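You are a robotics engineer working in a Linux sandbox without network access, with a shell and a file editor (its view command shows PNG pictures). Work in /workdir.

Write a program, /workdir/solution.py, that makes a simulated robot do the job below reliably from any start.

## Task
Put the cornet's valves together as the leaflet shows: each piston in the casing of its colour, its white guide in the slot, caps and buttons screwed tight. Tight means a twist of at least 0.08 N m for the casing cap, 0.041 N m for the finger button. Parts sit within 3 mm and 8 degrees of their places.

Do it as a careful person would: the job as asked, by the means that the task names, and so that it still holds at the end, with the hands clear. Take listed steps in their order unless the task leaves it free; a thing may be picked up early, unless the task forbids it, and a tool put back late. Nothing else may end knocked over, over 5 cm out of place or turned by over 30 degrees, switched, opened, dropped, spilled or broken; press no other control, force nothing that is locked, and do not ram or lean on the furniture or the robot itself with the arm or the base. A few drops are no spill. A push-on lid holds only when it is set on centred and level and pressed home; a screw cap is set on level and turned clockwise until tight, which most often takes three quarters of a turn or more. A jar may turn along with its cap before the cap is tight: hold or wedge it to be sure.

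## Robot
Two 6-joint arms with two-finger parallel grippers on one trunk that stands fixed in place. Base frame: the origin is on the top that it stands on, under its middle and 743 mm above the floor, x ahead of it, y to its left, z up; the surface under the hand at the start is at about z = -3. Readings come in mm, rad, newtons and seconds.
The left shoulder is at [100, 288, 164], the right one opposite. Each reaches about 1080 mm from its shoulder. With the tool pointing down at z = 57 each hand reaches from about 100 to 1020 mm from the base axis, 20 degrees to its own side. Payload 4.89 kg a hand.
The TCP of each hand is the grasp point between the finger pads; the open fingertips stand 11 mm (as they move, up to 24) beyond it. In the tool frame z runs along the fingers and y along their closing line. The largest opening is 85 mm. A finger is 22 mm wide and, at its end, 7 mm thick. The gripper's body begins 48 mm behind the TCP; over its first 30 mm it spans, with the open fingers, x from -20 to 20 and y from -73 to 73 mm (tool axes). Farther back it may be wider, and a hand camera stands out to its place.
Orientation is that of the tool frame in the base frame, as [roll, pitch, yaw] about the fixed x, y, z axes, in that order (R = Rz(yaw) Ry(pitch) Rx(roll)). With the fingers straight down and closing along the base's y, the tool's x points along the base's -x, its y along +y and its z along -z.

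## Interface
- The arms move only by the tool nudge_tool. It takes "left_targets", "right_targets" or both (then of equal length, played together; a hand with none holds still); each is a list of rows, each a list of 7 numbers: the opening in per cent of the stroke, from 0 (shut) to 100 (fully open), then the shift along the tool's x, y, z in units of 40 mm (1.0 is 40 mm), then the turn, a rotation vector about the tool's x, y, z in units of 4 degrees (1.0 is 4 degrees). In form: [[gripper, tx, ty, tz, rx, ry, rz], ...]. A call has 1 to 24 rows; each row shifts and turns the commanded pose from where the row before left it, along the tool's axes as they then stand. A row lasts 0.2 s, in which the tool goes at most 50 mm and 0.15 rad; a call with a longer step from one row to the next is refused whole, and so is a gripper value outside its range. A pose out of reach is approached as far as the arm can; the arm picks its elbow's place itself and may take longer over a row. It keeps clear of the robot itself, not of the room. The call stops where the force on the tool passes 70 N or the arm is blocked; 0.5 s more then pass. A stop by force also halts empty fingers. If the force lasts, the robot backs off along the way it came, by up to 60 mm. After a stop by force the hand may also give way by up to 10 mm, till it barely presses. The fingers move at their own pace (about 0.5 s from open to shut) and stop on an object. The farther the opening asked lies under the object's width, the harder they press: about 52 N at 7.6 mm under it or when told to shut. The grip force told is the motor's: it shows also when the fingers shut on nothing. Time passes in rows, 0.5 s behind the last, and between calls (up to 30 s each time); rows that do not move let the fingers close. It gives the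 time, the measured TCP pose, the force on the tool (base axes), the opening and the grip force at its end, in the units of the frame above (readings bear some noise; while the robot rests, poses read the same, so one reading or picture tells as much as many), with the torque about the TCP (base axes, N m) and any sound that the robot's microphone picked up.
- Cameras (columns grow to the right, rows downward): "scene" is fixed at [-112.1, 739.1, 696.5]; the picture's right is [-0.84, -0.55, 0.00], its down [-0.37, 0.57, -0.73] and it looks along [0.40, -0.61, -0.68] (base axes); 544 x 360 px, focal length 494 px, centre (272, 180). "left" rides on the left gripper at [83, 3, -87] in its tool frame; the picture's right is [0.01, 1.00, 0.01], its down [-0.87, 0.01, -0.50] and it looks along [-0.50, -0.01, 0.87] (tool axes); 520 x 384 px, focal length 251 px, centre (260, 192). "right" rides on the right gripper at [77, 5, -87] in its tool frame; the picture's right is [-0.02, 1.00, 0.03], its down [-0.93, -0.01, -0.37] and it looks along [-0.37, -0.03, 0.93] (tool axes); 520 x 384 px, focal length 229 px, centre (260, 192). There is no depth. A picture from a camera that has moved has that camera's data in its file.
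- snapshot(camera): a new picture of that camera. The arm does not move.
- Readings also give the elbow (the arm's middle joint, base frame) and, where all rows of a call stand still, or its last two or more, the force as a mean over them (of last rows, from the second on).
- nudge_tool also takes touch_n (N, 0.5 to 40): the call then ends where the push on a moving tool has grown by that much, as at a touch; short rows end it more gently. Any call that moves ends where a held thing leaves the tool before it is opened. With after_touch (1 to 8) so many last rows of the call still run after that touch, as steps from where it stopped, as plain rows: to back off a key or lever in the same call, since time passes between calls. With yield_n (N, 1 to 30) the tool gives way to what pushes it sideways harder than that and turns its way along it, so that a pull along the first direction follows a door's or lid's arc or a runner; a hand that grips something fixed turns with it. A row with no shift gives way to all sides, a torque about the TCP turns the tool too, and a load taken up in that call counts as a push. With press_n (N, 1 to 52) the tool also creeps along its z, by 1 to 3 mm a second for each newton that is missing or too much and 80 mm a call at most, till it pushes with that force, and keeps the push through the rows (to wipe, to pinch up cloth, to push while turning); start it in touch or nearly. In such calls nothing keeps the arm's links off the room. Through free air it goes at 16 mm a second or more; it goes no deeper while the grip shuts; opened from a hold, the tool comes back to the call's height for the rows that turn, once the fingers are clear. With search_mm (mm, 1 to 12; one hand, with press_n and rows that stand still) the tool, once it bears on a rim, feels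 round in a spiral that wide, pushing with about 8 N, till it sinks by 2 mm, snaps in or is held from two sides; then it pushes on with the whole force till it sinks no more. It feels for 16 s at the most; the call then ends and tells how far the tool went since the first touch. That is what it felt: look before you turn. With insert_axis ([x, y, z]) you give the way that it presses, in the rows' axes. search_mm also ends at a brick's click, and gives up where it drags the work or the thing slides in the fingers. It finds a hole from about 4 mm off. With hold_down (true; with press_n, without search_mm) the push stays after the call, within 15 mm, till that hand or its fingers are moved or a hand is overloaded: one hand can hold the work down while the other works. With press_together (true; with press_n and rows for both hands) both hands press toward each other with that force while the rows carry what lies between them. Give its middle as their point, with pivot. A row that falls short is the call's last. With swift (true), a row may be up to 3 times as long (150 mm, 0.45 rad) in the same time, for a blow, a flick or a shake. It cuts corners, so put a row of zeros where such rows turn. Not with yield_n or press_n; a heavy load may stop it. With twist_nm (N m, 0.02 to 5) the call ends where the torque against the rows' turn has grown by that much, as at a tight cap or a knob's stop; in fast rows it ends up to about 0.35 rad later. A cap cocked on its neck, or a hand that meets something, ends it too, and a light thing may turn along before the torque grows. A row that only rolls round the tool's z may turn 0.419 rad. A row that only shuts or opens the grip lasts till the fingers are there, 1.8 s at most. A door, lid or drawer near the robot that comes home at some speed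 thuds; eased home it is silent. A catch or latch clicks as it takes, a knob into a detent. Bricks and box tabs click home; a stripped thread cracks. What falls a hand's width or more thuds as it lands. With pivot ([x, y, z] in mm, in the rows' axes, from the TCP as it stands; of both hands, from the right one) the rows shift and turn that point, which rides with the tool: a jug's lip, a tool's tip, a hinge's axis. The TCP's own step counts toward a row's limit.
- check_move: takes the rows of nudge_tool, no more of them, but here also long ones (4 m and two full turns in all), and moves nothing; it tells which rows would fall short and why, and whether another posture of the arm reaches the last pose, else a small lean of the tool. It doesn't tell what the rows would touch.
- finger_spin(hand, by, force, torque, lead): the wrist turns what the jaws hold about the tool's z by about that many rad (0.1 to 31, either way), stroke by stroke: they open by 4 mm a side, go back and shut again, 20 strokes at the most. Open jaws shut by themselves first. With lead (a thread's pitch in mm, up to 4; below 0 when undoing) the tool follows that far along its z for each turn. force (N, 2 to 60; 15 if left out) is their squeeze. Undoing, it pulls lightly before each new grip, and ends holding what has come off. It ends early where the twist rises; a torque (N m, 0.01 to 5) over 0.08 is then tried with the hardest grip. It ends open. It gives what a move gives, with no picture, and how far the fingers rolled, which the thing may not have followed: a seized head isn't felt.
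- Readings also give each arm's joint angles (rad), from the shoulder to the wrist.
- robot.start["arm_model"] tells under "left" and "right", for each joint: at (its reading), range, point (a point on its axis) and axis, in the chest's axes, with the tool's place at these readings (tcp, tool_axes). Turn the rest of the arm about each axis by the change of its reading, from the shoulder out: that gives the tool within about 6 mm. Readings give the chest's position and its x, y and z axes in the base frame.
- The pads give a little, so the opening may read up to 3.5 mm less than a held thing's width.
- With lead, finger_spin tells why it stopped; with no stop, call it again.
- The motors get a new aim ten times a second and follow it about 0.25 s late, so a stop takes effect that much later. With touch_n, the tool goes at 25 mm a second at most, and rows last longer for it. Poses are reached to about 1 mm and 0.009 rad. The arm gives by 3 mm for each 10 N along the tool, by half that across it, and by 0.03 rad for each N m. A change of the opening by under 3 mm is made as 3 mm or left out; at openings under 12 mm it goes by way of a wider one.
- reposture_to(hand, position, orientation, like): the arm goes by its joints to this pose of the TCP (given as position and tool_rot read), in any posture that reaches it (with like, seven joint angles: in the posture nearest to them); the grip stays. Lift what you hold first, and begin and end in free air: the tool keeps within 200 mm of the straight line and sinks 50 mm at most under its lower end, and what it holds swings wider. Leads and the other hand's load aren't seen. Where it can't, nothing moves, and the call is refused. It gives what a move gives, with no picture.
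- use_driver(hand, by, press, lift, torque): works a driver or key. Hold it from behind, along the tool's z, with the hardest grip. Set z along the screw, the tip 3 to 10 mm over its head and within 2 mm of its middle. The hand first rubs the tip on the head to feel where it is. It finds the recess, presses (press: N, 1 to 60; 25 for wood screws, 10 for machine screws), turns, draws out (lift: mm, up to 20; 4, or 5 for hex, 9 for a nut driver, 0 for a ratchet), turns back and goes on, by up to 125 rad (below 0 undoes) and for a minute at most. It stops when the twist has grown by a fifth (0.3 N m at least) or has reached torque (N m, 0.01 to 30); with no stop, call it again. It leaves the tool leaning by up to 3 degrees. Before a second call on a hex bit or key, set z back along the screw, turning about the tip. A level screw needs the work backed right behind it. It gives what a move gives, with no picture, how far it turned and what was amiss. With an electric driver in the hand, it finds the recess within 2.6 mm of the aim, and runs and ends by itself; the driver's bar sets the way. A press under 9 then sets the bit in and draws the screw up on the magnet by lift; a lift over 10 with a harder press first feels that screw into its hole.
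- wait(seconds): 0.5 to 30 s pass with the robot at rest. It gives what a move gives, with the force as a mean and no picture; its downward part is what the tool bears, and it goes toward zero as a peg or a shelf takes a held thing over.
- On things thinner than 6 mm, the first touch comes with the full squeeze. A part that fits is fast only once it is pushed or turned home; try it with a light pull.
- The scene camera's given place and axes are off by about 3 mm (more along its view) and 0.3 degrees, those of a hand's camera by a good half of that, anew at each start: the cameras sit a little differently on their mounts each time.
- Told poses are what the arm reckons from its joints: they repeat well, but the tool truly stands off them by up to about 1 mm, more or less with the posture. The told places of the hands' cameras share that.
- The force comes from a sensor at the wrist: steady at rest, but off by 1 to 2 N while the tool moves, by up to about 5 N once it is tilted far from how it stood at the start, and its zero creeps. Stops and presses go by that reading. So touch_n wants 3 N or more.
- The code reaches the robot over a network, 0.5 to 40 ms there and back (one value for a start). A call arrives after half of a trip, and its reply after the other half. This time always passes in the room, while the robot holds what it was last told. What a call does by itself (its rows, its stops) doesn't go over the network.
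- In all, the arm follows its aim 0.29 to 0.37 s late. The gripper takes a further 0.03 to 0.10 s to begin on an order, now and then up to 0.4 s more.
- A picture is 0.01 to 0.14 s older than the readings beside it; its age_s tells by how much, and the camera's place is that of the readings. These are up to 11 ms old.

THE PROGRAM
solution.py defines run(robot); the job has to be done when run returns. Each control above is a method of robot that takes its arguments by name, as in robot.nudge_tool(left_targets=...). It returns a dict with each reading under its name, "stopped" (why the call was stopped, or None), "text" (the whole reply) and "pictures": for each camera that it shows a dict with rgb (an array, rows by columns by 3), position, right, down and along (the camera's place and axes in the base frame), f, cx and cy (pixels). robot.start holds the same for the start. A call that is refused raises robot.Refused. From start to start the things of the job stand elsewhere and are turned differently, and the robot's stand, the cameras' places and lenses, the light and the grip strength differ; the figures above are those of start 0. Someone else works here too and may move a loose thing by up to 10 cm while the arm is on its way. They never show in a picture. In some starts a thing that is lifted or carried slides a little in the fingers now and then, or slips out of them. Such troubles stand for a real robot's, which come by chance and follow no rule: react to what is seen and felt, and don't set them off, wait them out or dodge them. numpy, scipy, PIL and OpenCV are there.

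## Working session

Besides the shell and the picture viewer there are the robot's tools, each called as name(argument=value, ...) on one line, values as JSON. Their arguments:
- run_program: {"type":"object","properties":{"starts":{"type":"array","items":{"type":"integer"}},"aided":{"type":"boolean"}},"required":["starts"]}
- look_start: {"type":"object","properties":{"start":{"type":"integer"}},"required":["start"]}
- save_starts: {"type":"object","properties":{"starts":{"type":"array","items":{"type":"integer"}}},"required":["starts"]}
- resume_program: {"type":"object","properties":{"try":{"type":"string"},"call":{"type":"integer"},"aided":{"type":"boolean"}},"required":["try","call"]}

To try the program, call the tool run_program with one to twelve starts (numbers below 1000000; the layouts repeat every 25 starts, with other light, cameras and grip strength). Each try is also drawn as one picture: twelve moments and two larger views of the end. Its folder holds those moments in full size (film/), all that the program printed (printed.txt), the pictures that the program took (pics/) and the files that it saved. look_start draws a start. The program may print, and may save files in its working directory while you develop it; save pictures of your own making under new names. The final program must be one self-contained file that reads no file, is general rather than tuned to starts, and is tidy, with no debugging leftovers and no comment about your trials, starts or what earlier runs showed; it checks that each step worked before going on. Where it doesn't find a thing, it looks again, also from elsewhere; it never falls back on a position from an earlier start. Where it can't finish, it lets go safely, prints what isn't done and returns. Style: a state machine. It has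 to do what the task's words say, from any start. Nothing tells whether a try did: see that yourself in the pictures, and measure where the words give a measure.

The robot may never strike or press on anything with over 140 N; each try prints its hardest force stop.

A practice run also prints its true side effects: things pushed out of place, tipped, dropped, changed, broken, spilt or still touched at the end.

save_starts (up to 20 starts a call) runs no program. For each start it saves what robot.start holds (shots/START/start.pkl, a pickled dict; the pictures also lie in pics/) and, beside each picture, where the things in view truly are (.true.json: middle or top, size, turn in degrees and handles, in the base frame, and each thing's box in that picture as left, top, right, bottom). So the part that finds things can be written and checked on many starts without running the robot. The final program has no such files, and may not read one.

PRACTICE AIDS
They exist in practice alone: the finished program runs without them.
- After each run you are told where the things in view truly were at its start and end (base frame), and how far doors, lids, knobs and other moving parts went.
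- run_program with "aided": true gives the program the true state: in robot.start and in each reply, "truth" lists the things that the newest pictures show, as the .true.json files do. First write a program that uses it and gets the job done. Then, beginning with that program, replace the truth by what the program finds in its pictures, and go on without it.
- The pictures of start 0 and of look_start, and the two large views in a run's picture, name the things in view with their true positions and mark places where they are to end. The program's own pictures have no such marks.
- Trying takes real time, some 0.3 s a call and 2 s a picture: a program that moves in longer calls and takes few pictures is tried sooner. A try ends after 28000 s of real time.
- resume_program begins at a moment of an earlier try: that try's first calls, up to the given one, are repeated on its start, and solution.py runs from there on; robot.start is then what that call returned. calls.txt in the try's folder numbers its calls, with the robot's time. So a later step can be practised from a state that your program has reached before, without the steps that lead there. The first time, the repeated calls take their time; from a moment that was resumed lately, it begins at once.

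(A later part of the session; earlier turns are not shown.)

```bash
cd /workdir && cat dev/src/p_fitting.py dev/src/z_job.py
```

```text
# --------------------------------------------------------------------------- fitting a part by feel

GENTLE, FIRM, HARD = 4.0, 20.0, 40.0     # newtons


def rings_of(*radii):
    """Sideways offsets to try: none at first, then ever wider."""
    counts = [max(6, round(2 * math.pi * radius / 1.3)) for radius in radii]
    return np.concatenate([np.zeros((1, 3))] + [r * heading(np.arange(n) * 360 / n) for r, n in zip(radii, counts)])


class Fitting:
    """An arm that works on one valve with the part that it holds. Heights are those of the part's foot over the rim."""

    def __init__(self, arm, valve, visit):
        self.arm, self.valve, self.visit, self.hold = arm, valve, visit, arm.held
        self.kind, self.size = self.hold.kind, self.hold.size
        self.way = visit.pose.R @ (EY if self.hold.guide is None else self.hold.guide)
        self.offset, self.spin = np.zeros(3), 0.0
        self.is_complete = False

    def pose(self, height):
        centre = self.valve.at(self.arm.cornet, height + self.kind.height / 2) + self.offset
        return placings(self.hold, centre, UP, turn(UP, self.spin) @ self.way)

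    def foot(self, pose):
        return self.hold.carried_by(pose).at(0) - self.valve.at(self.arm.cornet, 0)

    @property
    def height(self):
        return self.foot(self.arm.pose)[2] / self.size

    def press_to(self, height, push, step=1.0):
        """Lowers the part to a height, or till it bears with that push. Tells whether it does."""
        return self.arm.feel(self.pose(height - GIVE * push), push, step)

    def sinks(self, top, end):
        """Lowers the part gently past something that high. Tells whether it got to the end; if not, it is lifted again."""
        touched = self.arm.feel(self.pose(top + 3), FIRM / 2) or self.press_to(end, GENTLE)
        if touched and self.height > top + 1.5:      # it hangs lower in the fingers than was thought
            self.take_height_as(top + 0.5)
        elif touched and self.kind is PISTON and self.height < top - 0.5:       # past the chamfer, the fit is close
            self.press_to(end, FIRM)
            if end + 2 < self.height < top - 2.5:
                self.press_to(end, HARD)
        if self.height < end + 2:
            return True
        self.arm.move(self.pose(top + 3))
        return False

    def finds_way(self, top, end, offsets=rings_of(1.2, 2.4, 3.6), confirmed=lambda: True):
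        """Tries the offsets till the part sinks from top to end."""
        for self.offset in self.offset + offsets @ axes_round(UP, self.visit.pose.R[:, 0]).T:
            if self.sinks(top, end):
                if confirmed():
                    if norm(self.arm.load[:2]) > 2:
                        self.offset = self.foot(self.arm.pose) * [1, 1, 0]
                    return True
                self.arm.move(self.pose(top + 3))
        return False

    def gauge(self):
        """Sets the part on the rim, beside the bore, to feel how far it hangs out of the fingers."""
        self.offset = BORE * self.size * heading(self.arm.cornet.yaw)
        if self.press_to(-20, GENTLE, 2.0):
            self.take_height_as(0.5)
        self.arm.move(self.pose(6))
        self.offset = np.zeros(3)

    def take_height_as(self, height):
        self.hold = replace(self.hold, centre=self.hold.centre - (self.height - height) * self.size * self.hold.axis)

    def slide_to(self, height, spin):
        """Moves a piston along its bore. A close fit lets it turn only meanwhile."""
        self.spin = spin
        self.arm.feel(self.pose(height), HARD)
        self.offset = self.offset + GIVE / 2 * self.arm.load * [1, 1, 0]

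    def finds_slot(self):
        """Slides a piston down, turned a little farther each time, till its guide sinks into the slot."""
        on_rim = -GUIDE_HEIGHTS[0]
        for spin in (0, 6, -6, 12, -12, 18, -18, 24, -24):
            self.slide_to(on_rim + 35, (self.spin + spin) / 2)
            self.slide_to(on_rim + 4, spin)
            self.press_to(on_rim - 8, max(self.arm.load[2], 0) + FIRM / 2)
            if self.height < on_rim - 4.5:
                return True
        return False

    def is_on_stem(self):
        """A button that is on the stem cannot be moved sideways."""
        here = self.arm.aim
        for way in (here.R[:, 1], -here.R[:, 1]):
            held_back = self.arm.feel(here.shifted(4 * way), 3, 0.7)
            self.arm.move(here)
            if not held_back:
                return False
        return True

    def insert(self):
        """Brings the part to its seat. Tells whether it got there."""
        if self.kind is SPRING:
            return self.finds_way(0, self.foot(self.visit.pose)[2] / self.size + GIVE * GENTLE)
        if self.kind is PISTON:
            self.gauge()
            return self.finds_way(0, -10) and self.finds_slot()
        if self.kind is BUTTON:
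            return self.finds_way(STEM_TOP, BUTTON.seat, confirmed=self.is_on_stem)
        if not self.finds_way(STEM_TOP, STEM_TOP - CAP.height - 2):
            return False
        if not self.finds_way(0, CAP.seat, rings_of(0.9)):
            self.offset = np.zeros(3)       # the stem leads it onto the neck when the fingers open
            self.arm.move(self.pose(2))
        return True

    def stroke_range(self, opening):
        """How many degrees the fingers can turn each way between the other valves."""
        spins = np.arange(45)
        poses = placings(holds(self.kind, self.size)[0], self.valve.at(self.arm.cornet, self.kind.seat + self.kind.height / 2), UP,
                         turn(UP, np.r_[spins, -spins]) @ self.way)
        others = [solid for valve in self.arm.bench.valves if valve is not self.valve for part in valve.parts for solid in part.solids]
        hand = working_hand(self.hold.width, opening)
        free = (self.arm.clearance(poses, hand, others) > 1.8) & (self.arm.clearance(poses, hand, self.arm.bench.fixed) > 1.2)
        free &= self.arm.can_stand(joint_angles(self.arm.side, poses), hand)
        return max(12, np.cumprod(free.reshape(2, -1).all(0)).sum())

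    @property
    def twist(self):
        return self.arm.read("wrist_torque")[2]

    def tighten(self):
        """Turns the part clockwise, stroke by stroke, till it is tight. Gives the twist that it then bears, or None."""
        arm, kind, opening = self.arm, self.kind, self.hold.width + 5
        reach, height, turned = self.stroke_range(opening), self.height, 0.0
        arm.held = None
        while turned < 1500:
            slack, start, self.spin = self.twist, arm.pose, -reach
            stiff = arm.move(self.pose(height), twist_nm=1.2 * kind.twist)
            turned += angle_between(start.R[:, 1], arm.pose.R[:, 1])
            self.spin = wrap(bearing(arm.pose.R[:, 1]) - bearing(self.way))
            while stiff and self.spin > -reach and self.twist - slack < 2 * kind.twist + 0.03:
                self.spin -= 1.5
                arm.follow(Pose.stack([self.pose(height)] * 3))
            twist = self.twist - slack
            if twist >= 2 * kind.twist + 0.03:
                return twist
            arm.grip(opening)
            self.hold, self.offset, self.spin, height = holds(kind, self.size)[0], np.zeros(3), reach, kind.seat
            arm.move(self.pose(height))
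            if not arm.close_on(self.hold):
                raise Setback(f"the {kind.name} is no longer on the {self.valve.colour} valve")
        arm.held = self.hold
        return None

    def press_on_top(self, clear):
        """Presses on the part with the fingertips, coming from that high. Gives by how much it stands proud of its seat."""
        arm, kind = self.arm, self.kind
        opening = 13.0 if kind is CAP else 0.0
        on_top = Pose.putting((0, 0 if opening else 3.5, fingertip(opening)), self.valve.at(arm.cornet, kind.seat + kind.height),
                              axes_round(-UP, self.visit.pose.R[:, 0]))
        if not arm.travel(on_top.shifted(clear * UP), on_top, opening):
            raise Setback(f"the fingertips do not get at the {self.valve.colour} valve's {kind.name}")
        for push in (FIRM / 2, HARD):
            arm.feel(on_top.shifted(-(GIVE * push + 4) * UP), push, 1.5)
            proud = arm.pose.p[2] - on_top.p[2]
            if proud < 1.5:
                break
        arm.move(arm.aim.shifted(25 * UP))
        return proud


# -------------------------------------------------------------------------------- the state machine

# Where the left hand looks from at first: x, y, z, yaw, pitch. The right hand mirrors it.
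SURVEY = ((300, 158, 290, -35, 35), (340, 10, 290, 15, 45), (340, 60, 320, -5, 15), (350, 80, 310, -170, 0),
          (130, 140, 305, -150, 0), (230, 50, 280, 0, 0), (200, 170, 280, 110, 0), (230, 270, 280, 60, 20),
          (330, 290, 305, 90, 20), (480, 235, 320, 110, 20))


class State(enum.Enum):
    SURVEY = enum.auto()
    SIGHT_VALVES = enum.auto()
    CHOOSE = enum.auto()
    SEARCH = enum.auto()
    EXAMINE = enum.auto()
    PICK = enum.auto()
    CARRY = enum.auto()
    SET_DOWN = enum.auto()
    INSERT = enum.auto()
    TIGHTEN = enum.auto()
    RELEASE = enum.auto()
    CHECK = enum.auto()
    RECOVER = enum.auto()
    FINISH = enum.auto()
    END = enum.auto()


# How often a state may be entered with no part fitted in between.
MOST_VISITS = {State.SURVEY: 4, State.SEARCH: 28, State.EXAMINE: 50, State.INSERT: 7, State.RECOVER: 12}


class Job:
    """Each state is the method of its name, which gives the next state or raises a Setback."""

    def __init__(self, robot):
        self.bench, readings = Bench(), dict(robot.start)
        self.arms = left, right = [Arm(robot, readings, self.bench, name) for name in SIDES]
        left.other, right.other = right, left
        self.visits = collections.Counter()
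        self.overview = {arm: [] for arm in self.arms}
        self.spots = grid(*(np.arange(low, high, 3) for low, high in zip(*BENCH_AREA)))
        self.hope = np.ones(self.spots.shape[:2])       # how likely it is that a part lies unnoticed on each spot
        self.arm = right
        self.kind = self.part = self.valve = self.fitting = None
        self.picks = []         # the visits made to take a part, since the last one was fitted
        self.tries = 0          # at fitting the part as it is now held

    def run(self):
        state = State.SURVEY
        while state is not State.END:
            self.visits[state] += 1
            if self.visits[state] > MOST_VISITS.get(state, math.inf):
                state = State.FINISH
            try:
                state = getattr(self, state.name.lower())()
            except Setback as setback:
                print(f"Setback: {setback}.")
                state = State.RECOVER

    # Getting to know the bench

    def survey(self):
        bench, again = self.bench, self.visits[State.SURVEY] - 1
        for arm in reversed(self.arms):
            for x, y, z, yaw, pitch in SURVEY:
                place = np.array([x + 15.0 * again, y * arm.side, z + 25 * again])
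                if arm.travel(Pose(place, tool_axes((yaw - 12 * again) * arm.side, pitch))):
                    self.overview[arm].append(arm.look())
        views = sum(self.overview.values(), [])
        leaflet = find_leaflet(views, bench.level)
        for arm in self.arms:
            leaflet = leaflet and calibrate_camera(self.overview[arm], leaflet)
        bench.leaflet = leaflet
        if not (leaflet and find_boards(views, bench) and fit_rack(views, bench)):
            raise Setback("the leaflet, the cornet and the racks were not all found")
        bench.fixed = bench.fixed_things()
        return State.SIGHT_VALVES

    def sight_valves(self):
        bench, views = self.bench, []
        bench.parts = bench.racked_pistons()
        for arm in self.arms:
            own = arm.look_around(bench.cornet.at((RIM_HEIGHT + 2) * UP), 10, 5, (-15, 0, 15, 30))
            arm.cornet, match = fit_rims(own, bench.cornet) if len(own) > 2 else (None, 0)
            if match < 0.28:
                raise Setback(f"the {arm.name} hand's camera does not make out the casings")
            views += own
        size = np.mean([arm.cornet.size for arm in self.arms])
        for arm in self.arms:
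            arm.cornet = Fixture(arm.cornet.at(RIM_HEIGHT * UP) - size * RIM_HEIGHT * UP, arm.cornet.yaw, size)
        bench.settle(Fixture(np.mean([arm.cornet.origin for arm in self.arms], 0), self.arm.cornet.yaw, size))
        colours = name_colours([tint_of(views, bench.cornet.at((0, y, RIM_HEIGHT - 20)), 11.7 * size) for y in CASING_PLACES])
        bench.valves = sorted(map(Valve, CASING_PLACES, colours), key=lambda valve: -abs(valve.place))
        self.spots[..., 2] = bench.floor(self.spots)
        self.hope *= distance_to(bench.uprights(), self.spots + 8 * UP) > 5
        self.take_stock(sum(self.overview.values(), []), 0.2)
        return State.CHOOSE

    def take_stock(self, views, sharp_enough=0.8):
        """Adds guesses at the parts that the views show, and forgets those that they show to be gone."""
        if len(views) < 2:
            return
        bench, guesses, heights = self.bench, [], self.spots[..., 2]
        kinds = ORDER if bench.lacks_piston else SMALL_KINDS

        def sharpness(points):
            return sum(view.sample(clear, points) * np.minimum(220 / norm(points - view.camera.p), 1) ** 2 for view, clear in zip(views, clears))

        for tier in (heights == heights.max(), heights < heights.max()):        # on the rack's block, and below it
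            taller = [solid for solid in bench.uprights() if solid.bounds[1, 2] > heights[tier].max() + 1]
            clears = [view.clear_of(taller) for view in views]
            shown = sharpness(self.spots + 8 * UP) * tier
            self.hope *= np.exp(-np.minimum(shown, 2))
            guesses += [guess_at(views, clears, bench, spot, kinds) for spot in tangled_spots(views, clears, self.spots, shown > sharp_enough)]
        guesses += [refine(views, piston, 1, 0) for piston in bench.racked_pistons() if bench.lacks_piston and sharpness(piston.top) > 1.5]
        parts = [part for part in bench.parts if part.kind is PISTON or not part.strength or sharpness(part.centre) < 2.5
                 or guess_at(views, clears, bench, part.centre, SMALL_KINDS).strength > CONVINCING]
        bench.parts = []
        for part in sorted(parts + [guess for guess in guesses if guess.strength > 2], key=lambda part: -part.credit):
            if not any(part.overlaps(other) for other in bench.parts):
                bench.parts.append(part)

    def suspect(self, place):
        """Something that was here has gone, most likely not far unless it fell from high up."""
        reach = 110 + 0.4 * (place[2] - self.bench.level)
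        self.hope += (self.hope > 0) * 2 / (1 + (norm((self.spots - place)[..., :2]) / reach) ** 4)

    def miss(self, part, place):
        """The part is not in the fingers as it should be; it may also be where it was taken from."""
        self.suspect(place)
        self.bench.note(replace(part, strength=CONVINCING, examined=False))

    # Finding the next part

    def choose(self):
        self.valve = min(self.bench.valves, key=lambda valve: len(valve.parts))
        if not self.valve.lacks:
            return State.FINISH
        self.kind, self.fitting = self.valve.lacks[0], None

        def promise(part):
            if part.kind is self.kind:      # a piston that has gone astray is looked for before the others are moved
                return 0 if part.kind is PISTON and part.is_sure and self.bench.lacks_piston else part.strength
            return part.strength / 2 if not part.examined and part.strength < 28 and PISTON not in (part.kind, self.kind) else 0

        self.part = max(self.bench.parts, key=promise, default=None)
        searches, missed = self.visits[State.SEARCH], self.hope.max() > 1.2
        if not self.part or promise(self.part) < max(6 - searches / 5, missed * 2 * (CONVINCING - searches)):
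            return State.SEARCH
        arms = self.arms_near(self.part.centre)
        self.arm, _ = next(grasps(arms, self.part, self.valve, 12), (arms[0], None))
        return State.EXAMINE

    def arms_near(self, place):
        return sorted(self.arms, key=lambda arm: -arm.side * place[1])

    def close_views(self, arm, place, radius, without=None):
        views = arm.look_around(place, radius, 4, without=without)
        return views if len(views) > 2 else views + arm.other.look_around(place, radius, 4 - len(views), without=without)

    def search(self):
        spot = self.spots.reshape(-1, 3)[np.argmax(blur(self.hope, 12) * self.hope ** 0.3)]
        views = self.close_views(self.arms_near(spot)[0], spot + 10 * UP, 25)
        self.hope[norm(self.spots - spot) < 45] *= 0.3
        self.take_stock(views)
        return State.CHOOSE

    def examine(self):
        bench, guess = self.bench, self.part
        views, part = [], replace(guess, strength=0)
        for arm in (self.arm, self.arm.other):
            views += self.close_views(arm, guess.at(62) if guess.kind is PISTON else guess.centre, 10, guess)
            if len(views) > 1 and guess.kind is PISTON:
                part = refine(views, guess, (2, 2, 1), 2 * bool(guess.tilt))
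            elif len(views) > 1:
                part = recognise(views, bench, guess.centre, SMALL_KINDS)
            if not CONVINCING / 2 < part.strength < 2.2 * CONVINCING:
                break
        if part.strength < CONVINCING or any(part.colour == valve.colour and part.kind not in valve.lacks for valve in bench.valves):
            part = replace(guess, strength=0)
            if guess.is_sure:
                self.suspect(guess.centre)
        self.part = replace(part.straightened(), examined=True)
        bench.note(self.part, guess)
        self.take_stock(views)
        if self.part.strength and part.kind is PISTON:
            self.valve = next(valve for valve in bench.valves if valve.colour == part.colour)
            if part.tilt < 20:
                self.part = self.find_guide(self.part, views)
        bench.note(self.part)
        return State.PICK if part.strength and part.kind is self.kind is self.valve.lacks[0] else State.CHOOSE

    def find_guide(self, piston, views):
        """A standing piston with the way of its guide, for which the camera goes round it."""
        for attempt in range(5):
            ways, contrast, facing = guide_profile(views, piston)
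            best = np.argmax(contrast)
            if contrast[best] > 0.6 - 0.04 * attempt and facing[best] > 0.93 - 0.07 * attempt:
                return replace(piston, guide=ways[best])
            side = ways[best if contrast[best] > 0.6 or attempt % 2 else np.argmin(facing)]
            views = views + self.arm.look_around(piston.at(62), 10, 1, (-40, -20, 0, 20, 40), piston, side + 0.7 * UP)
        return piston       # it is then moved to where it can be seen from all sides

    # Handling it

    def pick(self):
        part = self.part
        untried = ((arm, visit) for arm, visit in grasps([self.arm, self.arm.other], part, self.valve)
                   if not any(map(visit.is_like, self.picks[-5:])))
        for arm, visit in itertools.islice(untried, 40):
            if arm.travel(visit.hover, visit.pose, visit.opening):
                break
        else:
            self.bench.note(replace(part, strength=CONVINCING))       # others of its kind come first
            self.picks.clear()
            raise Setback(f"no hand gets at the {part.kind.name}")
        self.arm, self.tries = arm, 0
        self.picks.append(visit)
        blocked = arm.feel(visit.pose, visit.push, 3.0) and norm(arm.pose.p - visit.pose.p) > 3
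        if blocked or not arm.close_on(part):
            arm.let_go(visit.opening)
            arm.move(visit.hover)
            self.miss(part, part.centre)
            raise Setback(f"the {part.kind.name} is not where it was seen")
        self.bench.parts.remove(part)
        arm.held = part.seen_from(arm.pose).between_pads()
        arm.go(line_between(arm.aim, visit.hover, 6))
        return State.CARRY

    def carry(self):
        arm = self.arm
        for visit in itertools.islice(fittings(arm, arm.held, self.valve, self.bench.solids()), 8):
            self.fitting = Fitting(arm, self.valve, visit)
            if arm.travel(visit.hover, visit.pose):
                self.check_piston_in_hand()
                return State.INSERT
        return State.SET_DOWN

    def check_piston_in_hand(self):
        """A piston is long, so its foot goes far astray if it tips in the fingers. With other parts, feeling will do."""
        arm, before = self.arm, self.arm.held
        if before.kind is PISTON:
            arm.held = seen_in_hand(arm.look(), before)
            if arm.held is not before:
                raise Setback("the piston has slid in the fingers")

    def set_down(self):
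        arm = self.arm
        solids, spots = self.bench.solids(), free_spots(arm)
        offers = [itertools.islice(restings(arm, arm.held, stance, spots, solids), 6) for stance in STANCES]
        for visit in itertools.chain(*offers, self.picks[-1:]):
            if arm.travel(visit.hover, visit.pose):
                self.check_piston_in_hand()
                arm.feel(visit.pose, 3, 2.0)
                self.bench.note(arm.held.carried_by(visit.pose))
                arm.let_go(visit.opening)
                arm.go(line_between(arm.aim, visit.hover, 6))
                return State.CHOOSE
        raise Setback(f"there is no room to set the {arm.held.kind.name} down")

    def insert(self):
        self.tries += 1
        if not self.fitting.insert():
            raise Setback(f"the {self.kind.name} does not go to its seat in the {self.valve.colour} valve")
        return State.TIGHTEN if self.kind.twist else State.RELEASE

    def tighten(self):
        twist = self.fitting.tighten()
        if not twist:
            raise Setback(f"the {self.kind.name} of the {self.valve.colour} valve does not get tight")
        print(f"The {self.valve.colour} valve's {self.kind.name} is tight at {twist:.2f} N m.")
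        return State.RELEASE

    def release(self):
        arm = self.arm
        arm.let_go(self.fitting.visit.opening)
        if self.kind is SPRING and arm.close_on(self.fitting.hold):
            arm.held = self.fitting.hold
            raise Setback("the spring has not dropped into its casing")
        self.fitting.is_complete = True
        self.valve.fill(self.bench.cornet)
        arm.back_off()
        return State.CHECK

    def check(self):
        """Makes sure that the part is in its seat, be it that it was put there or that it slipped over the valve."""
        kind, valve, slipped = self.kind, self.valve, not self.fitting.is_complete
        if kind in valve.lacks:
            valve.fill(self.bench.cornet)
        if kind is SPRING:      # out of the fingers' reach in the casing; one that slipped is there if it is nowhere else
            for _ in range(3 * slipped):
                self.search()
            proud = -math.inf if slipped and self.bench.count(SPRING) > len(self.bench.valves) else 0
        else:
            proud = self.fitting.press_on_top(22 + 0.7 * kind.height * slipped)
        if proud < -4.2:
            self.suspect(valve.parts.pop().centre)
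            self.fitting = None
            raise Setback(f"the {kind.name} is not in the {valve.colour} valve")
        if proud > 3 or slipped and kind.twist:
            fitted = valve.parts.pop()
            self.part = replace(fitted, centre=fitted.centre + (proud + 1) * UP)
            self.bench.note(self.part)
            return State.PICK
        self.visits.clear()
        self.picks.clear()
        return State.CHOOSE

    # When something went wrong, and the end

    def recover(self):
        if not self.bench.valves:
            return State.SURVEY
        arm = self.arm
        if arm.held and not arm.grips(arm.held):
            arm.held = None
            self.miss(self.part, arm.pose.p)
        at_valve = self.fitting and norm((arm.pose.p - self.fitting.visit.pose.p)[:2]) < 30
        arm.back_off()
        arm.other.back_off()
        if arm.held:
            return State.SET_DOWN if self.tries > (self.kind is PISTON) else State.CARRY
        return State.CHECK if at_valve else State.CHOOSE

    def finish(self):
        for _ in range(3):
            with contextlib.suppress(Setback):
                self.recover()
                if self.arm.held:
                    self.set_down()
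        for arm in self.arms:
            with contextlib.suppress(Setback):
                arm.park()
        missing = [f"the {valve.colour} valve's {kind.name}" for valve in self.bench.valves for kind in valve.lacks]
        if not self.bench.valves:
            print("Not done: the cornet's valves were not found.")
        else:
            print(f"Not done: {', '.join(missing)}." if missing else "The valves are put together.")
        return State.END


def run(robot):
    Job(robot).run()
```

```bash
cd /workdir && cat dev/src/e_fixtures.py; cat dev/aid.py; cat dev/lab.py; cat dev/t_guide.py; cat dev/ed.py; cat dev/lg.sh
```

```text
# ------------------------------------------------------------------------ finding the fixed things

def feature_points(views):
    """Places in the room of features that are recognised in two views."""
    sift, found, points = cv2.SIFT_create(), [], [np.zeros((0, 3))]
    for view in views:
        grey = cv2.normalize(view.shade, None, 0, 255, cv2.NORM_MINMAX, cv2.CV_8U)
        spots, looks = sift.detectAndCompute(grey, view.clear_of().astype(np.uint8))
        if len(spots) > 2:
            sights = np.c_[(cv2.KeyPoint_convert(spots) - view.middle) / view.focal, np.ones(len(spots))]
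            found.append((view.camera.p, unit(sights) @ view.camera.R.T, looks))
    for (eye_a, rays_a, looks_a), (eye_b, rays_b, looks_b) in itertools.combinations(found, 2):
        pairs = [(best.queryIdx, best.trainIdx) for best, second in cv2.BFMatcher().knnMatch(looks_a, looks_b, 2)
                 if best.distance < 0.8 * second.distance]
        if pairs:
            a, b = rays_a[[i for i, _ in pairs]], rays_b[[j for _, j in pairs]]
            normal = np.cross(a, b)
            depth = dot(np.cross(eye_b - eye_a, b), normal) / np.maximum(dot(normal, normal), 1e-9)
            meet = (np.abs(unit(normal) @ (eye_b - eye_a)) < 5) & (norm(normal) > 0.2) & (depth > 60) & (depth < 700)
            points.append((eye_a + depth[:, None] * a)[meet])
    return np.concatenate(points)


def find_leaflet(views, level):
    """The pose of the leaflet's face, or None: the leaning plane with most features, and the sheet's outline in it."""
    points = feature_points(views)
    points = points[points[:, 2] > level + 25]
    if len(points) < 30:
        return None
    a, b, c = points[np.random.default_rng(0).integers(len(points), size=(3, 2000))]
    backs = unit(np.cross(b - a, c - a))
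    backs *= -np.sign(backs[:, 2:])
    on_plane = (np.abs(backs @ points.T - dot(backs, a)[:, None]) < 6) & (np.abs(backs[:, 2:] + 0.5) < 0.3)
    points = points[on_plane[np.argmax(on_plane.sum(1))]]
    if len(points) < 25:
        return None
    back = np.linalg.svd(points - points.mean(0), full_matrices=False)[2][2]
    back *= -np.sign(back[2])
    left = unit(np.cross(UP, back))
    up, half = np.cross(back, left), np.array(LEAFLET_HALF)
    middle = points.mean(0)
    face = Pose(middle + (half[1] - (middle[2] - level) / up[2]) * up, np.stack([left, up, back], 1))
    span = np.percentile(face.into(points)[:, 0], (4, 96))
    shifts = np.arange(span[1] - half[0] - 10, span[0] + half[0] + 10, 2.0)
    if not len(shifts):
        return None
    contrast = 0
    for side in (-half[0], half[0]):
        line = face.out(grid(shifts + side, np.linspace(-140, 140, 30)))
        seen = 0
        for view in views:
            colour, clear = blur(np.dstack([view.shade, 2 * view.tint]), 1), view.clear_of()
            jump = norm(view.sample(colour, line + 3 * left) - view.sample(colour, line - 3 * left))
            seen = seen + view.sample(clear, line)[..., None] * np.dstack([np.minimum(jump, 0.3), np.ones(jump.shape)])
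        contrast = contrast + seen[..., 0].sum(1) / (seen[..., 1].sum(1) + 5)
    return face.shifted(shifts[np.argmax(contrast)] * left)


def match_print(views, leaflet):
    """Spots of the leaflet's print matched between views: spot numbers, view numbers and pixels."""
    sheet = leaflet.out(grid(np.arange(-205, 205), np.arange(-143, 143)))
    flats, usable = [], []
    for view in views:
        flat = view.sample(view.shade, sheet)
        flats.append(blur(flat, 1.2) - blur(flat, 5))
        facing = dot(unit(sheet - view.camera.p), leaflet.R[:, 2]) > 0.3
        clear = (view.sample(view.clear_of(), sheet) > 0.99) & facing
        usable.append(cv2.erode(clear.astype(np.uint8), np.ones((39, 39)), borderValue=0) > 0)
    count = np.sum(usable, 0)
    mean = (np.sum(np.multiply(flats, usable), 0) / np.maximum(count, 1)).astype(np.float32)
    spots = cv2.goodFeaturesToTrack(mean, 150, 0.03, 12, mask=(count > 2).astype(np.uint8), blockSize=9)
    matches = []
    for spot, (column, row) in enumerate([] if spots is None else spots[:, 0].astype(int)):
        seen_in = [i for i in range(len(views)) if usable[i][row, column]]
        nearest = min(seen_in, key=lambda i: norm(views[i].camera.p - sheet[row, column]))
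        patch = flats[nearest][row - 10:row + 11, column - 10:column + 11]
        found = []
        for i in seen_in:
            likeness = cv2.matchTemplate(flats[i][row - 19:row + 20, column - 19:column + 20], patch, cv2.TM_CCOEFF_NORMED)
            a, b = np.unravel_index(likeness.argmax(), likeness.shape)
            if likeness[a, b] > 0.85 and 0 < a < 18 and 0 < b < 18:
                shift = np.array([a, b]) - 9 + peak_offset(likeness[a - 1:a + 2, b - 1:b + 2])
                found.append((spot, i, views[i].project(sheet[row, column] + leaflet.R[:, :2] @ shift)))
        matches += found if len(found) > 2 else []
    return matches


def peak_offset(c):
    """Where the top of a 3 x 3 patch lies, from its middle."""
    mixed = (c[2, 2] + c[0, 0] - c[2, 0] - c[0, 2]) / 4
    curve = [[c[2, 1] + c[0, 1] - 2 * c[1, 1], mixed], [mixed, c[1, 2] + c[1, 0] - 2 * c[1, 1]]]
    return np.clip(-np.linalg.pinv(curve) @ [c[2, 1] - c[0, 1], c[1, 2] - c[1, 0]] / 2, -1, 1)


def pad_offset(views):
    """How far the camera has to be shifted for the edges of the finger pads to appear where they do."""
    view, edges = views[0], sum(edge_tensor(np.sqrt(view.rgb.mean(-1, keepdims=True)), 0.7) for view in views)
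    y, tip = view.opening / 2, fingertip(view.opening)
    outline, outward = (array[:, [2, 0, 1]] for array in border((y + 1.75, tip - 36.8), (y + 7.1, tip - 2.5), 1.3))
    weights = np.tile(1 + 4 * np.abs(outward[:, 2]), 2)
    points, ways = (np.r_[array, array * [1, -1, 1]] for array in (outline + PAD_HALF_WIDTH * EX, np.cross(outward, EX)))
    return maximise(lambda shifts: view.read_edges(edges, view.tool.out(points - shifts[:, None]), ways @ view.tool.R.T)[0] @ weights,
                    np.zeros(3), (1.5, 1, 2), 10, 400)[0]


def calibrate_camera(views, leaflet):
    """Finds a camera's mount error from the leaflet's print and the finger pads. Gives the refined leaflet, or None."""
    mount_error, scale = views[0].mount_error, np.array([2, 2, 2, 0.004, 0.004, 0.004])
    for pad_weight in (0, 3, 3):
        matches = match_print(views, leaflet)
        if len(matches) < 40:
            return None
        spots, seen_in, pixels = (np.array(column) for column in zip(*matches))
        spots = np.unique(spots, return_inverse=True)[1]
        sights = unit(np.c_[(pixels - views[0].middle) / views[0].focal, np.ones(len(pixels))])
        by_pads = mount_error[:3] + np.clip(pad_offset(views), -1.5, 1.5)

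        def triangulate(error):
            mount_error[:] = error * scale
            cameras = Pose.stack([view.camera for view in views])[seen_in]
            rays = np.einsum("nij,nj->ni", cameras.R, sights)
            aside = np.eye(3) - rays[:, :, None] * rays[:, None]
            normal, right = np.zeros((spots.max() + 1, 3, 3)), np.zeros((spots.max() + 1, 3, 1))
            np.add.at(normal, spots, aside)
            np.add.at(right, spots, aside @ cameras.p[..., None])
            points = np.linalg.solve(normal, right)[..., 0]
            ways = unit(points[spots] - cameras.p)
            misses = np.einsum("nij,nj->ni", aside, ways).ravel() * views[0].focal
            return points, np.r_[misses, 0.3 * error, np.tile(0.2 * pad_weight * (mount_error[:3] - by_pads), 40)]

        fit = least_squares(lambda error: triangulate(error)[1], mount_error / scale, loss="soft_l1", f_scale=0.2)
        local = leaflet.into(triangulate(fit.x)[0])
        plane = least_squares(lambda c: local[:, 2] - c[0] - local[:, :2] @ c[1:], np.zeros(3), loss="cauchy").x
        leaflet = Pose(leaflet.out(plane[0] * UP), leaflet.R @ Rotation.from_rotvec([plane[2], -plane[1], 0]).as_matrix())
    return leaflet


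BENCH_AREA = ((-40, -560), (660, 560))


def wood_map(view, bench):
    """How much warmer than the table each pixel is, from 0 to 1, times its weight; and that weight."""
    clear = view.clear_of(bench.uprights())
    spots = grid(*(np.arange(low, high, 12) for low, high in zip(*BENCH_AREA)), bench.level)
    warmth = view.tint @ np.float32([1, 0.25])
    on_table = view.sample(warmth, spots)[view.sample(clear, spots) > 0.99]
    if len(on_table) < 50:
        return np.zeros((*clear.shape, 2), np.float32)
    limit = max(np.median(on_table) + 0.1, 0.04)
    return np.dstack([np.clip((warmth - limit) / 0.1 + 0.5, 0, 1) * clear, clear])


def mean_over(views, maps, points, doubt=0.3):
    """The weighted mean over the views of maps that hold (value times weight, weight)."""
    seen = sum(view.sample(image, points) for view, image in zip(views, maps))
    return seen[..., 0] / (seen[..., 1] + doubt)


def wooden_rectangles(spots, wood):
    """The length, middle and bearing of the patches of wood that are as wide as a board; the longest first."""
    wood = ndimage.binary_fill_holes(cv2.morphologyEx(wood.astype(np.uint8), cv2.MORPH_OPEN, disc(1)))
    cores, count = ndimage.label(cv2.erode(wood.astype(np.uint8), disc(10), borderValue=0))
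    found = []
    for label in range(1, count + 1):
        corners = cv2.boxPoints(cv2.minAreaRect(spots[cores == label][:, :2].astype(np.float32))).astype(float)
        short, long = sorted((corners[1] - corners[0], corners[2] - corners[1]), key=norm)
        if 30 < norm(short) < 110 and 80 < norm(long) < 360:
            found.append((norm(long) + 63, np.r_[corners.mean(0), 0], float(bearing(long))))
    return sorted(found, key=lambda rectangle: -rectangle[0])


def find_boards(views, bench):
    """Puts the cornet, the piston rack and the tray on the bench. Tells whether they were found."""
    maps = [wood_map(view, bench) for view in views]
    spots = grid(*(np.arange(low, high, 3) for low, high in zip(*BENCH_AREA)), bench.level + 8)
    wood = mean_over(views, maps, spots)
    for limit in (0.77, 0.7, 0.83, 0.62, 0.88):
        boards = [(length, middle + bench.level * UP, lie) for length, middle, lie in wooden_rectangles(spots, wood > limit)]
        if len(boards) > 2 and boards[0][0] > 310 and boards[1][0] < 240:
            break
    else:
        return False
    (length, middle, lie), *others = boards[:3]
    size = length / (2 * CORNET_BOARD[1][1])
    block = grid(np.arange(-75, 76, 10), (-12, 12), RACK_BLOCK[1][2] - 3)
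    racks = [(Fixture(middle - turn(UP, lie + yaw) @ (np.mean(RACK_BOARD, 0) * [size, size, 0]), wrap(lie + yaw), size), i)
             for i, (_, middle, lie) in enumerate(others) for yaw in (0, 180)]
    bench.rack, i = max(racks, key=lambda rack: mean_over(views, maps, rack[0].at(block)).mean() + 3 * norm(
        np.std([tint_of(views, rack[0].at((x, 0, RACK_FLOOR + 55)), 4) for x in RACK_PLACES], 0)))
    bench.cornet = max((Fixture(middle, wrap(lie + yaw), size) for yaw in (-90, 90)),
                       key=lambda cornet: cornet.frame.into(bench.rack.origin)[1])     # the rack is at the mouthpiece's end
    bench.tray = Fixture(others[1 - i][1], bench.cornet.yaw + wrap(2 * (others[1 - i][2] - bench.cornet.yaw)) / 2)
    for band in (8, 3, 1.5):
        maps = [wood_map(view, bench) for view in views]
        bench.cornet = fit_board(views, maps, bench.cornet, CORNET_BOARD, band, True)
        bench.level = bench.cornet.origin[2]
        for name, corners, size in (("rack", RACK_BOARD, bench.size), ("tray", TRAY_BOARD, 1.0)):
            board = getattr(bench, name)
            board = Fixture(np.r_[board.origin[:2], bench.level], board.yaw, size)
            setattr(bench, name, fit_board(views, maps, board, corners, band, False))
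    return True


def fit_board(views, maps, board, corners, band, any_size):
    """Moves a board till its outline parts wood from table in all views."""
    edge, outward = border(*corners, 14)

    def score(rows):
        frames, inner, outer = Pose(rows[:, :3], turn(UP, rows[:, 3])), 0, 0
        ways = outward @ np.swapaxes(frames.R, 1, 2)
        for view, wood in zip(views, maps):
            far_side = dot(board.frame.into(view.camera.p) - edge * board.size, outward) < 0
            outline = frames.out((edge + np.outer(far_side, UP) * corners[1][2]) * rows[:, 4, None, None])
            inner, outer = inner + view.sample(wood, outline - band * ways), outer + view.sample(wood, outline + band * ways)
        return ((inner[..., 0] + 0.5) / (inner[..., 1] + 1) - (outer[..., 0] + 0.5) / (outer[..., 1] + 1)).mean(1)

    spread = band * np.array([0.7, 0.7, 0.5 * any_size, 0.25, 0.003 * any_size])
    best = maximise(score, [*board.origin, board.yaw, board.size], spread, 6, 120)[0]
    return Fixture(best[:3], best[3], best[4])


def fit_rims(views, cornet):
    """The cornet as placed by the bright rims of its casings, and how well they match, up to 1."""
    ways, middles = heading(np.arange(-160, 161, 10)), grid(0, CASING_PLACES).reshape(-1, 1, 3)

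    def score(rows):
        frames, total = Pose(rows[:, :3], turn(UP, rows[:, 3])), 0
        rings = [frames.out((middles + radius * ways).reshape(-1, 3) * rows[:, 4, None, None])
                 for radius in (BORE - width, (BORE + NECK) / 2, NECK + width)]
        for view, shade in zip(views, shades):
            inside, rim, outside = (view.sample(shade, ring) for ring in rings)
            total += (np.tanh(2 * (rim - inside)) + np.tanh(2 * (rim - outside))).mean(1) / 2
        return total / len(views) - 0.02 * (rows[:, 3] - cornet.yaw) ** 2

    best = np.r_[cornet.at(RIM_HEIGHT * UP), cornet.yaw, cornet.size]
    for width, share in ((1.5, 1), (0.6, 0.25)):
        shades = [blur(view.shade, 0.8 * width) for view in views]
        best, match = maximise(score, best, share * np.array([2, 2, 3, 0.5, 0.015]), 10)
    return Fixture(best[:3] - RIM_HEIGHT * best[4] * UP, best[3], best[4]), match


def tint_of(views, middle, radius, axis=UP):
    """The tint of a band round this axis."""
    ways = heading(np.arange(0, 360, 10))[:, :2] @ np.array(across(axis))
    tints = [np.zeros((1, 2))]
    for view in views:
        sight = view.camera.p - middle
        points = middle + radius * ways[ways @ unit(sight - dot(sight, axis) * axis) > 0.7] + np.outer((-3, 0, 3), axis)[:, None]
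        tints.append(view.sample(view.tint, points)[view.sample(view.past_hand, points) > 0.99])
    return np.median(np.concatenate(tints), 0)


def name_colours(tints):
    """The colours, all different, that suit these tints best."""
    return max(itertools.permutations(HUES, len(tints)), key=lambda names: sum(heading(HUES[name])[:2] @ unit(tint) for name, tint in zip(names, tints)))

import pickle,time,resource
np.set_printoptions(suppress=True,linewidth=200,precision=1)
def dump(v): return dict(pic=dict(rgb=v.rgb,position=v.told.p,right=v.told.R[:,0],down=v.told.R[:,1],along=v.told.R[:,2],f=v.focal,cx=v.middle[0]+.5,cy=v.middle[1]+.5),tool=(v.tool.p,v.tool.R),opening=v.opening,arms=[(a.start,a.start+a.axis*a.length,a.radius) for a in v.arms],err=v.mount_error.copy(),truth=getattr(v,'truth',None))
def dpart(p): return p and (ORDER.index(p.kind),p.size,p.centre,p.axis,p.colour,p.guide,p.strength,p.examined)
def upart(d): return d and Part(ORDER[d[0]],*d[1:])
def dfix(f): return f and (f.origin,f.yaw,f.size)
def ufix(f): return f and Fixture(*f)
G={'n':0,'job':None,'truth':[]}
LOG=open('log.txt','w'); RAW=open('raw.txt','w')
def log(*a): LOG.write('%d '%G['n']+' '.join(('%.2f'%x if isinstance(x,float) else str(x)) for x in a)+'\n'); LOG.flush()
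_print=print
def print(*a): log('!!',*a); 'tight at' in a[0] or _print(*a)
def pp(p): return p and '%s%s T%d s%.0f'%(p.kind.name,p.centre,p.tilt,min(p.strength,999))+(' %s g%.0f'%(p.colour,bearing(p.guide)) if p.guide is not None else '')
def near_truth(c):
    T=[t for t in G['truth'] if t['name'].split()[-1] in('spring','piston','cap','button')]
    if not T: return ''
    t=min(T,key=lambda t:norm(c-t['centre'])); return '| true %s %s T%s Y%s'%(t['name'],np.array(t['centre'])-c,t['tilt'],t['yaw'])
CAP_CALLS=2200
class Enough(BaseException): pass
class Spy:
    def __init__(s,robot): s.r=robot; s.start=robot.start; s.Refused=robot.Refused
    def __getattr__(s,n):
        def f(**k):
            G['n']+=1
            if G['n']>CAP_CALLS: raise Enough()
            r=getattr(s.r,n)(**k)
            if n=='nudge_tool': RAW.write('%d %s %s\n'%(G['n'],{a:(len(b) if isinstance(b,list) else round(b,2)) for a,b in k.items()},' '.join(str(r[list(k)[0][:-8]+'_'+w]) for w in('position','tool_rot','wrist_force','wrist_torque','finger_gap'))+' '+str(r['stopped'])[:60])); RAW.flush()
            if n=='check_move' and 'fall short' in r['text']: log('DISAGREE',r['text'][:420].replace('\n',' '))
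            if n=='snapshot': G['truth']=r.get('truth') or []
            if r.get('stopped') and 'asked' not in r['stopped']: log('STOP',r['stopped'])
            if 'heard' in r['text']: log([l for l in r['text'].split('\n') if 'heard' in l][0][:90])
            return r
        return f
def after(cls,name):
    def deco(g):
        f=getattr(cls,name) if cls else globals()[name]
        def w(*a,**k):
            r=f(*a,**k)
            try: g(r,*a,**k)
            except Exception as e: log('AID ERROR',name,repr(e))
            return r
        setattr(cls,name,w) if cls else globals().update({name:w})
    return deco
@after(Arm,'look')
def _(v,a): v.truth=G['truth']
@after(Arm,'close_on')
def _(r,a,p):
    if G['state']!='tighten' or not r: log('  close',r,a.gap,p.width,a.read('grasp_force'),a.read('wrist_force'))
@after(Arm,'move')
def _(r,a,*x,**k):
    if 'twist_nm' in k: G['tw'].append('%.0f%s/%.0f'%(1000*a.read('wrist_torque')[2],'*' if r else '',a.read('wrist_force')[2]))
@after(Fitting,'sinks')
def _(r,f,a,b,*x): log('  sinks',r,'to',float(b),'at',G.get('h'),f.offset[:2],float(f.spin),f.arm.load)
@after(Arm,'feel')
def _(r,a,*x):
    f=G['job'].fitting
    if G['state']=='check': j=G['job']; log('   proud',(a.pose.out([0,0,fingertip(a.opening)])-j.valve.at(a.cornet,j.kind.seat+j.kind.height))[2],r,a.load,a.gap)
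    if f: G['h']='%.1f%s'%(f.height,'*' if r else '')
@after(Fitting,'press_to')
def _(r,f,h,p,*x):
    if p>4.1: log('    press',float(h),float(p),'->',G.get('h'),float(f.spin),f.arm.load)
@after(Fitting,'slide_to')
def _(r,f,h,p): log('    slide',G.get('h'),float(p),f.arm.load,f.offset)
@after(Fitting,'is_on_stem')
def _(r,f): log('  on stem',r)
@after(Fitting,'stroke_range')
def _(r,f,o): log('  range',r)
@after(Job,'close_views')
def _(r,j,a,place,*x): pickle.dump(dict(views=[dump(v) for v in r],place=place,job=djob(j)),open('views%04d.pkl'%G['n'],'wb')); log('  views',a.name,len(r),place,near_truth(place))
@after(None,'recognise')
def _(r,*a,hasty=False): hasty or log('  rec',pp(r),near_truth(r.centre))
@after(None,'guide_profile')
def _(r,V,p): G['gv']=V
@after(Job,'find_guide')
def _(r,*a): pickle.dump(dict(views=[dump(v) for v in G.pop('gv')],part=dpart(r)),open('guide%04d.pkl'%G['n'],'wb')); log('  piston',pp(r),near_truth(r.centre))
@after(None,'fit_rims')
def _(r,*a): log('  rims',r[0].at(RIM_HEIGHT*UP),r[0].yaw,'%.3f'%r[0].size,r[1])
@after(None,'seen_in_hand')
def _(r,v,h):
    pickle.dump(dict(view=dump(v),hold=dpart(h)),open('hand%04d.pkl'%G['n'],'wb')); log('  hand',pp(h),'->',r.centre-h.centre,r.tilt-h.tilt,'miss',v.tool.p-G['job'].arm.aim.p,near_truth(r.carried_by(v.tool).centre))
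def djob(j):
    b=j.bench
    return dict(level=b.level,leaflet=b.leaflet and (b.leaflet.p,b.leaflet.R),fix=[dfix(f) for f in(b.cornet,b.rack,b.tray)],parts=[dpart(p) for p in b.parts],valves=[(v.place,v.colour,[dpart(p) for p in v.parts]) for v in b.valves],
        arms=[(a.aim.p,a.aim.R,a.opening,dpart(a.held),a.mount_error,dfix(a.cornet)) for a in j.arms],hope=j.hope.astype(np.float16))
def ujob(j,d):
    b=j.bench; b.level=d['level']; b.leaflet=Pose(*d['leaflet']); b.cornet,b.rack,b.tray=map(ufix,d['fix']); b.parts=list(map(upart,d['parts'])); b.valves=[Valve(y,c,list(map(upart,P))) for y,c,P in d['valves']]; b.fixed=b.fixed_things()
    for a,(p,R,o,h,e,c) in zip(j.arms,d['arms']): a.aim,a.opening,a.held,a.mount_error,a.cornet=Pose(p,R),o,upart(h),e,ufix(c)
    j.hope=d['hope'].astype(float); j.spots[...,2]=b.floor(j.spots)
def traced(name):
    f=getattr(Job,name)
    def w(j):
        if name=='survey' and RESUME: ujob(j,pickle.loads(RESUME)); return State.CHOOSE
        if name=='choose': pickle.dump(djob(j),open('job%04d.pkl'%G['n'],'wb'))
        G['state']=name; G['tw']=[]
        if name!='choose': log(name.upper(),j.arm.name,'t%.0f cpu%.0f mem%d'%(j.arm.readings['t'],time.process_time(),resource.getrusage(0).ru_maxrss//1000))
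        try: r=f(j)
        finally:
            if G['tw']: log('  tw',' '.join(G['tw']))
            if name=='survey': pickle.dump({a.name[0]+str(i):dump(v) for a in j.arms for i,v in enumerate(j.overview[a])},open('overview.pkl','wb'))
        if name=='choose': log('CHOOSE',j.kind.name,j.valve.colour,pp(j.part))
        if name=='sight_valves': log([(v.place,v.colour) for v in j.bench.valves],'level',j.bench.level,'\n   '+'; '.join(pp(p) for p in sorted(j.bench.parts,key=lambda p:-p.strength)[3:15]))
        return r
    setattr(Job,name,w)
for _s in State:
    if _s is not State.END: traced(_s.name.lower())
RESUME=None
def run(robot):
    G['job']=Job(Spy(robot))
    try: G['job'].run()
    except Enough: print('CALL CAP')
    except Exception as e:
        import traceback; log(traceback.format_exc()); raise SystemExit('CRASH '+repr(e))
import sys,glob,pickle,time,os
sys.path.insert(0,'/workdir/dev')
import data; sys.stdout.reconfigure(line_buffering=True)
for f in sorted(glob.glob('/workdir/dev/src/*.py')): exec(compile(open(f).read(),f,'exec'))
np.set_printoptions(suppress=True,linewidth=200,precision=2)
def old_views(s):
    err={h:np.zeros(6) for h in 'lr'}; out={}
    for n,p in data.pics(s).items():
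        if n=='sc': continue
        side=1 if n[0]=='l' else -1; T=Pose(p['tcp'],p['R']); O=Pose(np.array([520,-290.*side,400]),tool_axes(0))
        arms=[Cone(a-r*unit(b-a),b+r*unit(b-a),r+8) for sd,t in((side,T),(-side,O)) for a,b,r in arm_shape(sd,joint_angles(sd,t))[1][:3]]
        out[n]=View(p,T,p['gap'],err[n[0]],arms)
    return out
def tile(ims,cols,name='/workdir/dev/m.png'):
    H=max(i.shape[0] for i in ims);W=max(i.shape[1] for i in ims)
    out=np.zeros((-(-len(ims)//cols)*H,cols*W,3),np.uint8)
    for k,i in enumerate(ims): out[k//cols*H:k//cols*H+i.shape[0],k%cols*W:k%cols*W+i.shape[1]]=i if i.ndim==3 else i[...,None]
    cv2.imwrite(name,out)
def pmap(f,xs):
    import multiprocessing as mp
    cv2.setNumThreads(1)
    with mp.Pool(2) as P: return P.map(f,xs,1)
def undump(d,err): return View(d['pic'],Pose(*d['tool']),d['opening'],err,[Cone(*a) for a in d['arms']])
def views(s):
    fs=sorted(glob.glob(f'/workdir/runs/*_start{s}/survey.pkl'))
    if not fs: return old_views(s)
    err={h:np.zeros(6) for h in 'lr'}
    return {n:undump(d,err[n[0]]) for n,d in pickle.load(open(fs[-1],'rb')).items()}
def calibrated(s):
    V=views(s); (p,R),e=pickle.load(open('/workdir/dev/cal.pkl','rb'))[s]; b=Bench(); b.leaflet=Pose(p,R)
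    for h in 'lr': V[h+'0'].mount_error[:]=e[h]
    return V,b
def undump2(d):
    v=undump(d,d['err']); v.truth=d.get('truth'); return v
def closeups(s):
    d=pickle.load(open(sorted(glob.glob(f'/workdir/runs/*_start{s}/close.pkl'))[-1],'rb')); b=Bench(); b.leaflet=Pose(*d['leaflet']); b.cornet,b.rack,b.tray=[Fixture(*f) for f in d['boards']]; b.level=b.cornet.origin[2]
    b.fixed=b.fixed_things(); return b,d
def true_bench(s):
    B=pickle.load(open('/workdir/dev/boards.pkl','rb')); C=pickle.load(open('/workdir/dev/cal.pkl','rb'))
    t=Bench(); t.cornet,t.rack,t.tray=[Fixture(*f) for f in B[s]]; t.leaflet=Pose(*C[s][0]); T=data.truth(s)
    t.level=float([x for x in T if x['name']=='leaflet'][0]['foot_top_z'][0]); t.tray=replace(t.tray,yaw=t.cornet.yaw)
    for f in(t.cornet,t.rack,t.tray): f.origin[2]=t.level
    K={'spring':SPRING,'piston':PISTON,'cap':CAP,'button':BUTTON}
    for x in T:
        w=x['name'].split()
        if w[-1] in K and w[0] in('valve','casing','finger')+tuple(HUES):
            t.parts.append(Part(K[w[-1]],t.size,np.array(x['centre'],float),turn(heading(x['yaw']),x['tilt'])@UP,*((w[0],heading(x['yaw']-90)) if w[1]=='piston' else ())))
    t.fixed=t.fixed_things(); return t
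def crop(v,c,r=26,n=120,pts=None,gain=True):
    uv=v.project(c); k=n/2/(r*v.focal/norm(v.camera.p-c)); up=unit(v.project(c+UP)-uv); M=k*np.array([[-up[1],up[0]],[-up[0],-up[1]]]); M=np.c_[M,n/2-M@uv]
    im=cv2.warpAffine(v.rgb[...,::-1],M,(n,n),flags=cv2.INTER_CUBIC)
    if gain: im=(255*(im/255.)**min(1,np.log(.42)/np.log(np.median(im)/255+.01))).astype(np.uint8)
    if pts is not None:
        for p in v.project(pts)@M[:,:2].T+M[:,2]:
            x,y=np.rint(p).astype(int)
            if 0<=x<n and 0<=y<n: im[y,x]=(255,0,255)
    return im
def survey(s): return [undump2(x) for x in pickle.load(open(sorted(glob.glob(f'/workdir/runs/*_start{s}/survey.pkl'))[-1],'rb')).values()]
SET=[2,3,5,9,12,14,21,22,24]
def rec_bench(s):
    t=true_bench(s)
    if s not in SET: return t
    f=f'/workdir/dev/rec{s}.pkl'; b,d=closeups(s)
    if not os.path.exists(f):
        c,m=fit_rims([undump2(x) for x in d['casings']['left']],b.cornet); b.cornet=c; b.level=c.origin[2]; b.rack.origin[2]=b.tray.origin[2]=b.level; b.fixed=b.fixed_things()
        P=[recognise([undump2(x) for x in vs],b,np.array(x['centre'],float)) for x,vs in d['parts'] if 'piston' not in x['name']]
        pickle.dump(((c.origin,c.yaw,c.size),[(ORDER.index(p.kind),p.centre,p.axis,p.strength) for p in P]),open(f,'wb'))
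    c,P=pickle.load(open(f,'rb')); b.cornet=Fixture(*c); b.level=c[0][2]; b.rack.origin[2]=b.tray.origin[2]=b.level; b.fixed=b.fixed_things()
    b.parts=[Part(ORDER[k],b.size,c,a if abs(a[2])<.99 else np.sign(a[2])*UP) for k,c,a,st in P if st>5]+[p for p in t.parts if p.kind is PISTON]
    b.parts=[replace(p,axis=unit(p.axis*[1,1,0])) if abs(p.axis[2])<.15 else p for p in b.parts]
    return b
def upart(d): return d and Part(ORDER[d[0]],*d[1:])
def ubench(d):
    b=Bench(); b.level=d['level']; b.leaflet=Pose(*d['leaflet']); b.cornet,b.rack,b.tray=[Fixture(*f) for f in d['fix']]; b.parts=list(map(upart,d['parts'])); b.valves=[Valve(y,c,list(map(upart,P))) for y,c,P in d['valves']]; b.fixed=b.fixed_things(); return b
def hand(f):
    d=pickle.load(open(f,'rb')); return undump2(d['view']),upart(d['hold'])
def vset(f):
    d=pickle.load(open(f,'rb')); return [undump2(v) for v in d['views']],d['place'],ubench(d['job'])
def fake_job(f,st=0):
    exec(open('/workdir/dev/fake.py').read(),globals()); d=pickle.load(open(f,'rb')); d=d.get('job',d); r=Fake(st); j=Job(r); b=ubench(d); j.bench.__dict__.update(b.__dict__)
    for a,(p,R,o,h,e,c) in zip(j.arms,d['arms']):
        a.aim,a.opening,a.held,a.mount_error,a.cornet=Pose(p,R),o,upart(h),e,Fixture(*c)
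        for dd in (r.d,a.readings): dd[a.name+'_position']=p; dd[a.name+'_tool_rot']=Rotation.from_matrix(R).as_euler('xyz'); dd[a.name+'_finger_gap']=o
    j.hope=d['hope'].astype(float); j.spots[...,2]=j.bench.floor(j.spots); return j
exec(open('dev/lab.py').read())
def one(f):
    D=pickle.load(open(f,'rb')); V=[undump2(v) for v in D['views']]; p=upart(D['part']); q=refine(V[:4],p,(2,2,1),0); View.edges.cache_clear()
    T=[t for v in V for t in v.truth if 'piston' in t['name'] and norm(p.centre-t['centre'])<5]
    if not T: return
    w,c,fa=guide_profile(V,p); i=c.argmax()
    return f[5:],len(V),int(p.strength),int(q.strength),q.colour==T[0]['name'].split()[0],int(wrap(bearing(w[i])-T[0]['yaw']+90)),round(c[i],2),round(fa[i],2),round(norm((q.centre-T[0]['centre'])[:2]),1)
R=[r for r in pmap(one,sorted(glob.glob('runs/04[1-9]*/guide*.pkl'))) if r]
print(len(R),np.mean([r[2:4] for r in R],0),np.std([r[5] for r in R if r[6]>.5]))
for r in R:
    if r[3]<22 or not r[4] or abs(r[5])>7 or r[6]<.6 or r[1]>6 or r[8]>1.5: print(*r)
def sub(f,a,b):
    import glob
    f=glob.glob('/workdir/dev/src/'+f+'*')[0] if '/' not in f else f
    s=open(f).read(); assert s.count(a)==1,(f,a,s.count(a)); open(f,'w').write(s.replace(a,b))
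#!/bin/bash
# compact log
for d in "$@"; do echo == $d; cut -c1-150 $d/log.txt | grep  "piston piston\|hand piston\|press\|slide\|sinks\|!!\|SET_D\|SEARCH\|STOP\|stem False\|proud\|close False.* [0-9]*\.[0-9]* [1-9]" | sed 's/ 0.00 / /; s/-> \[0. 0. 0.\]//' | awk '/sinks False/{printf "%s ",$7; next}{print}'; done
```

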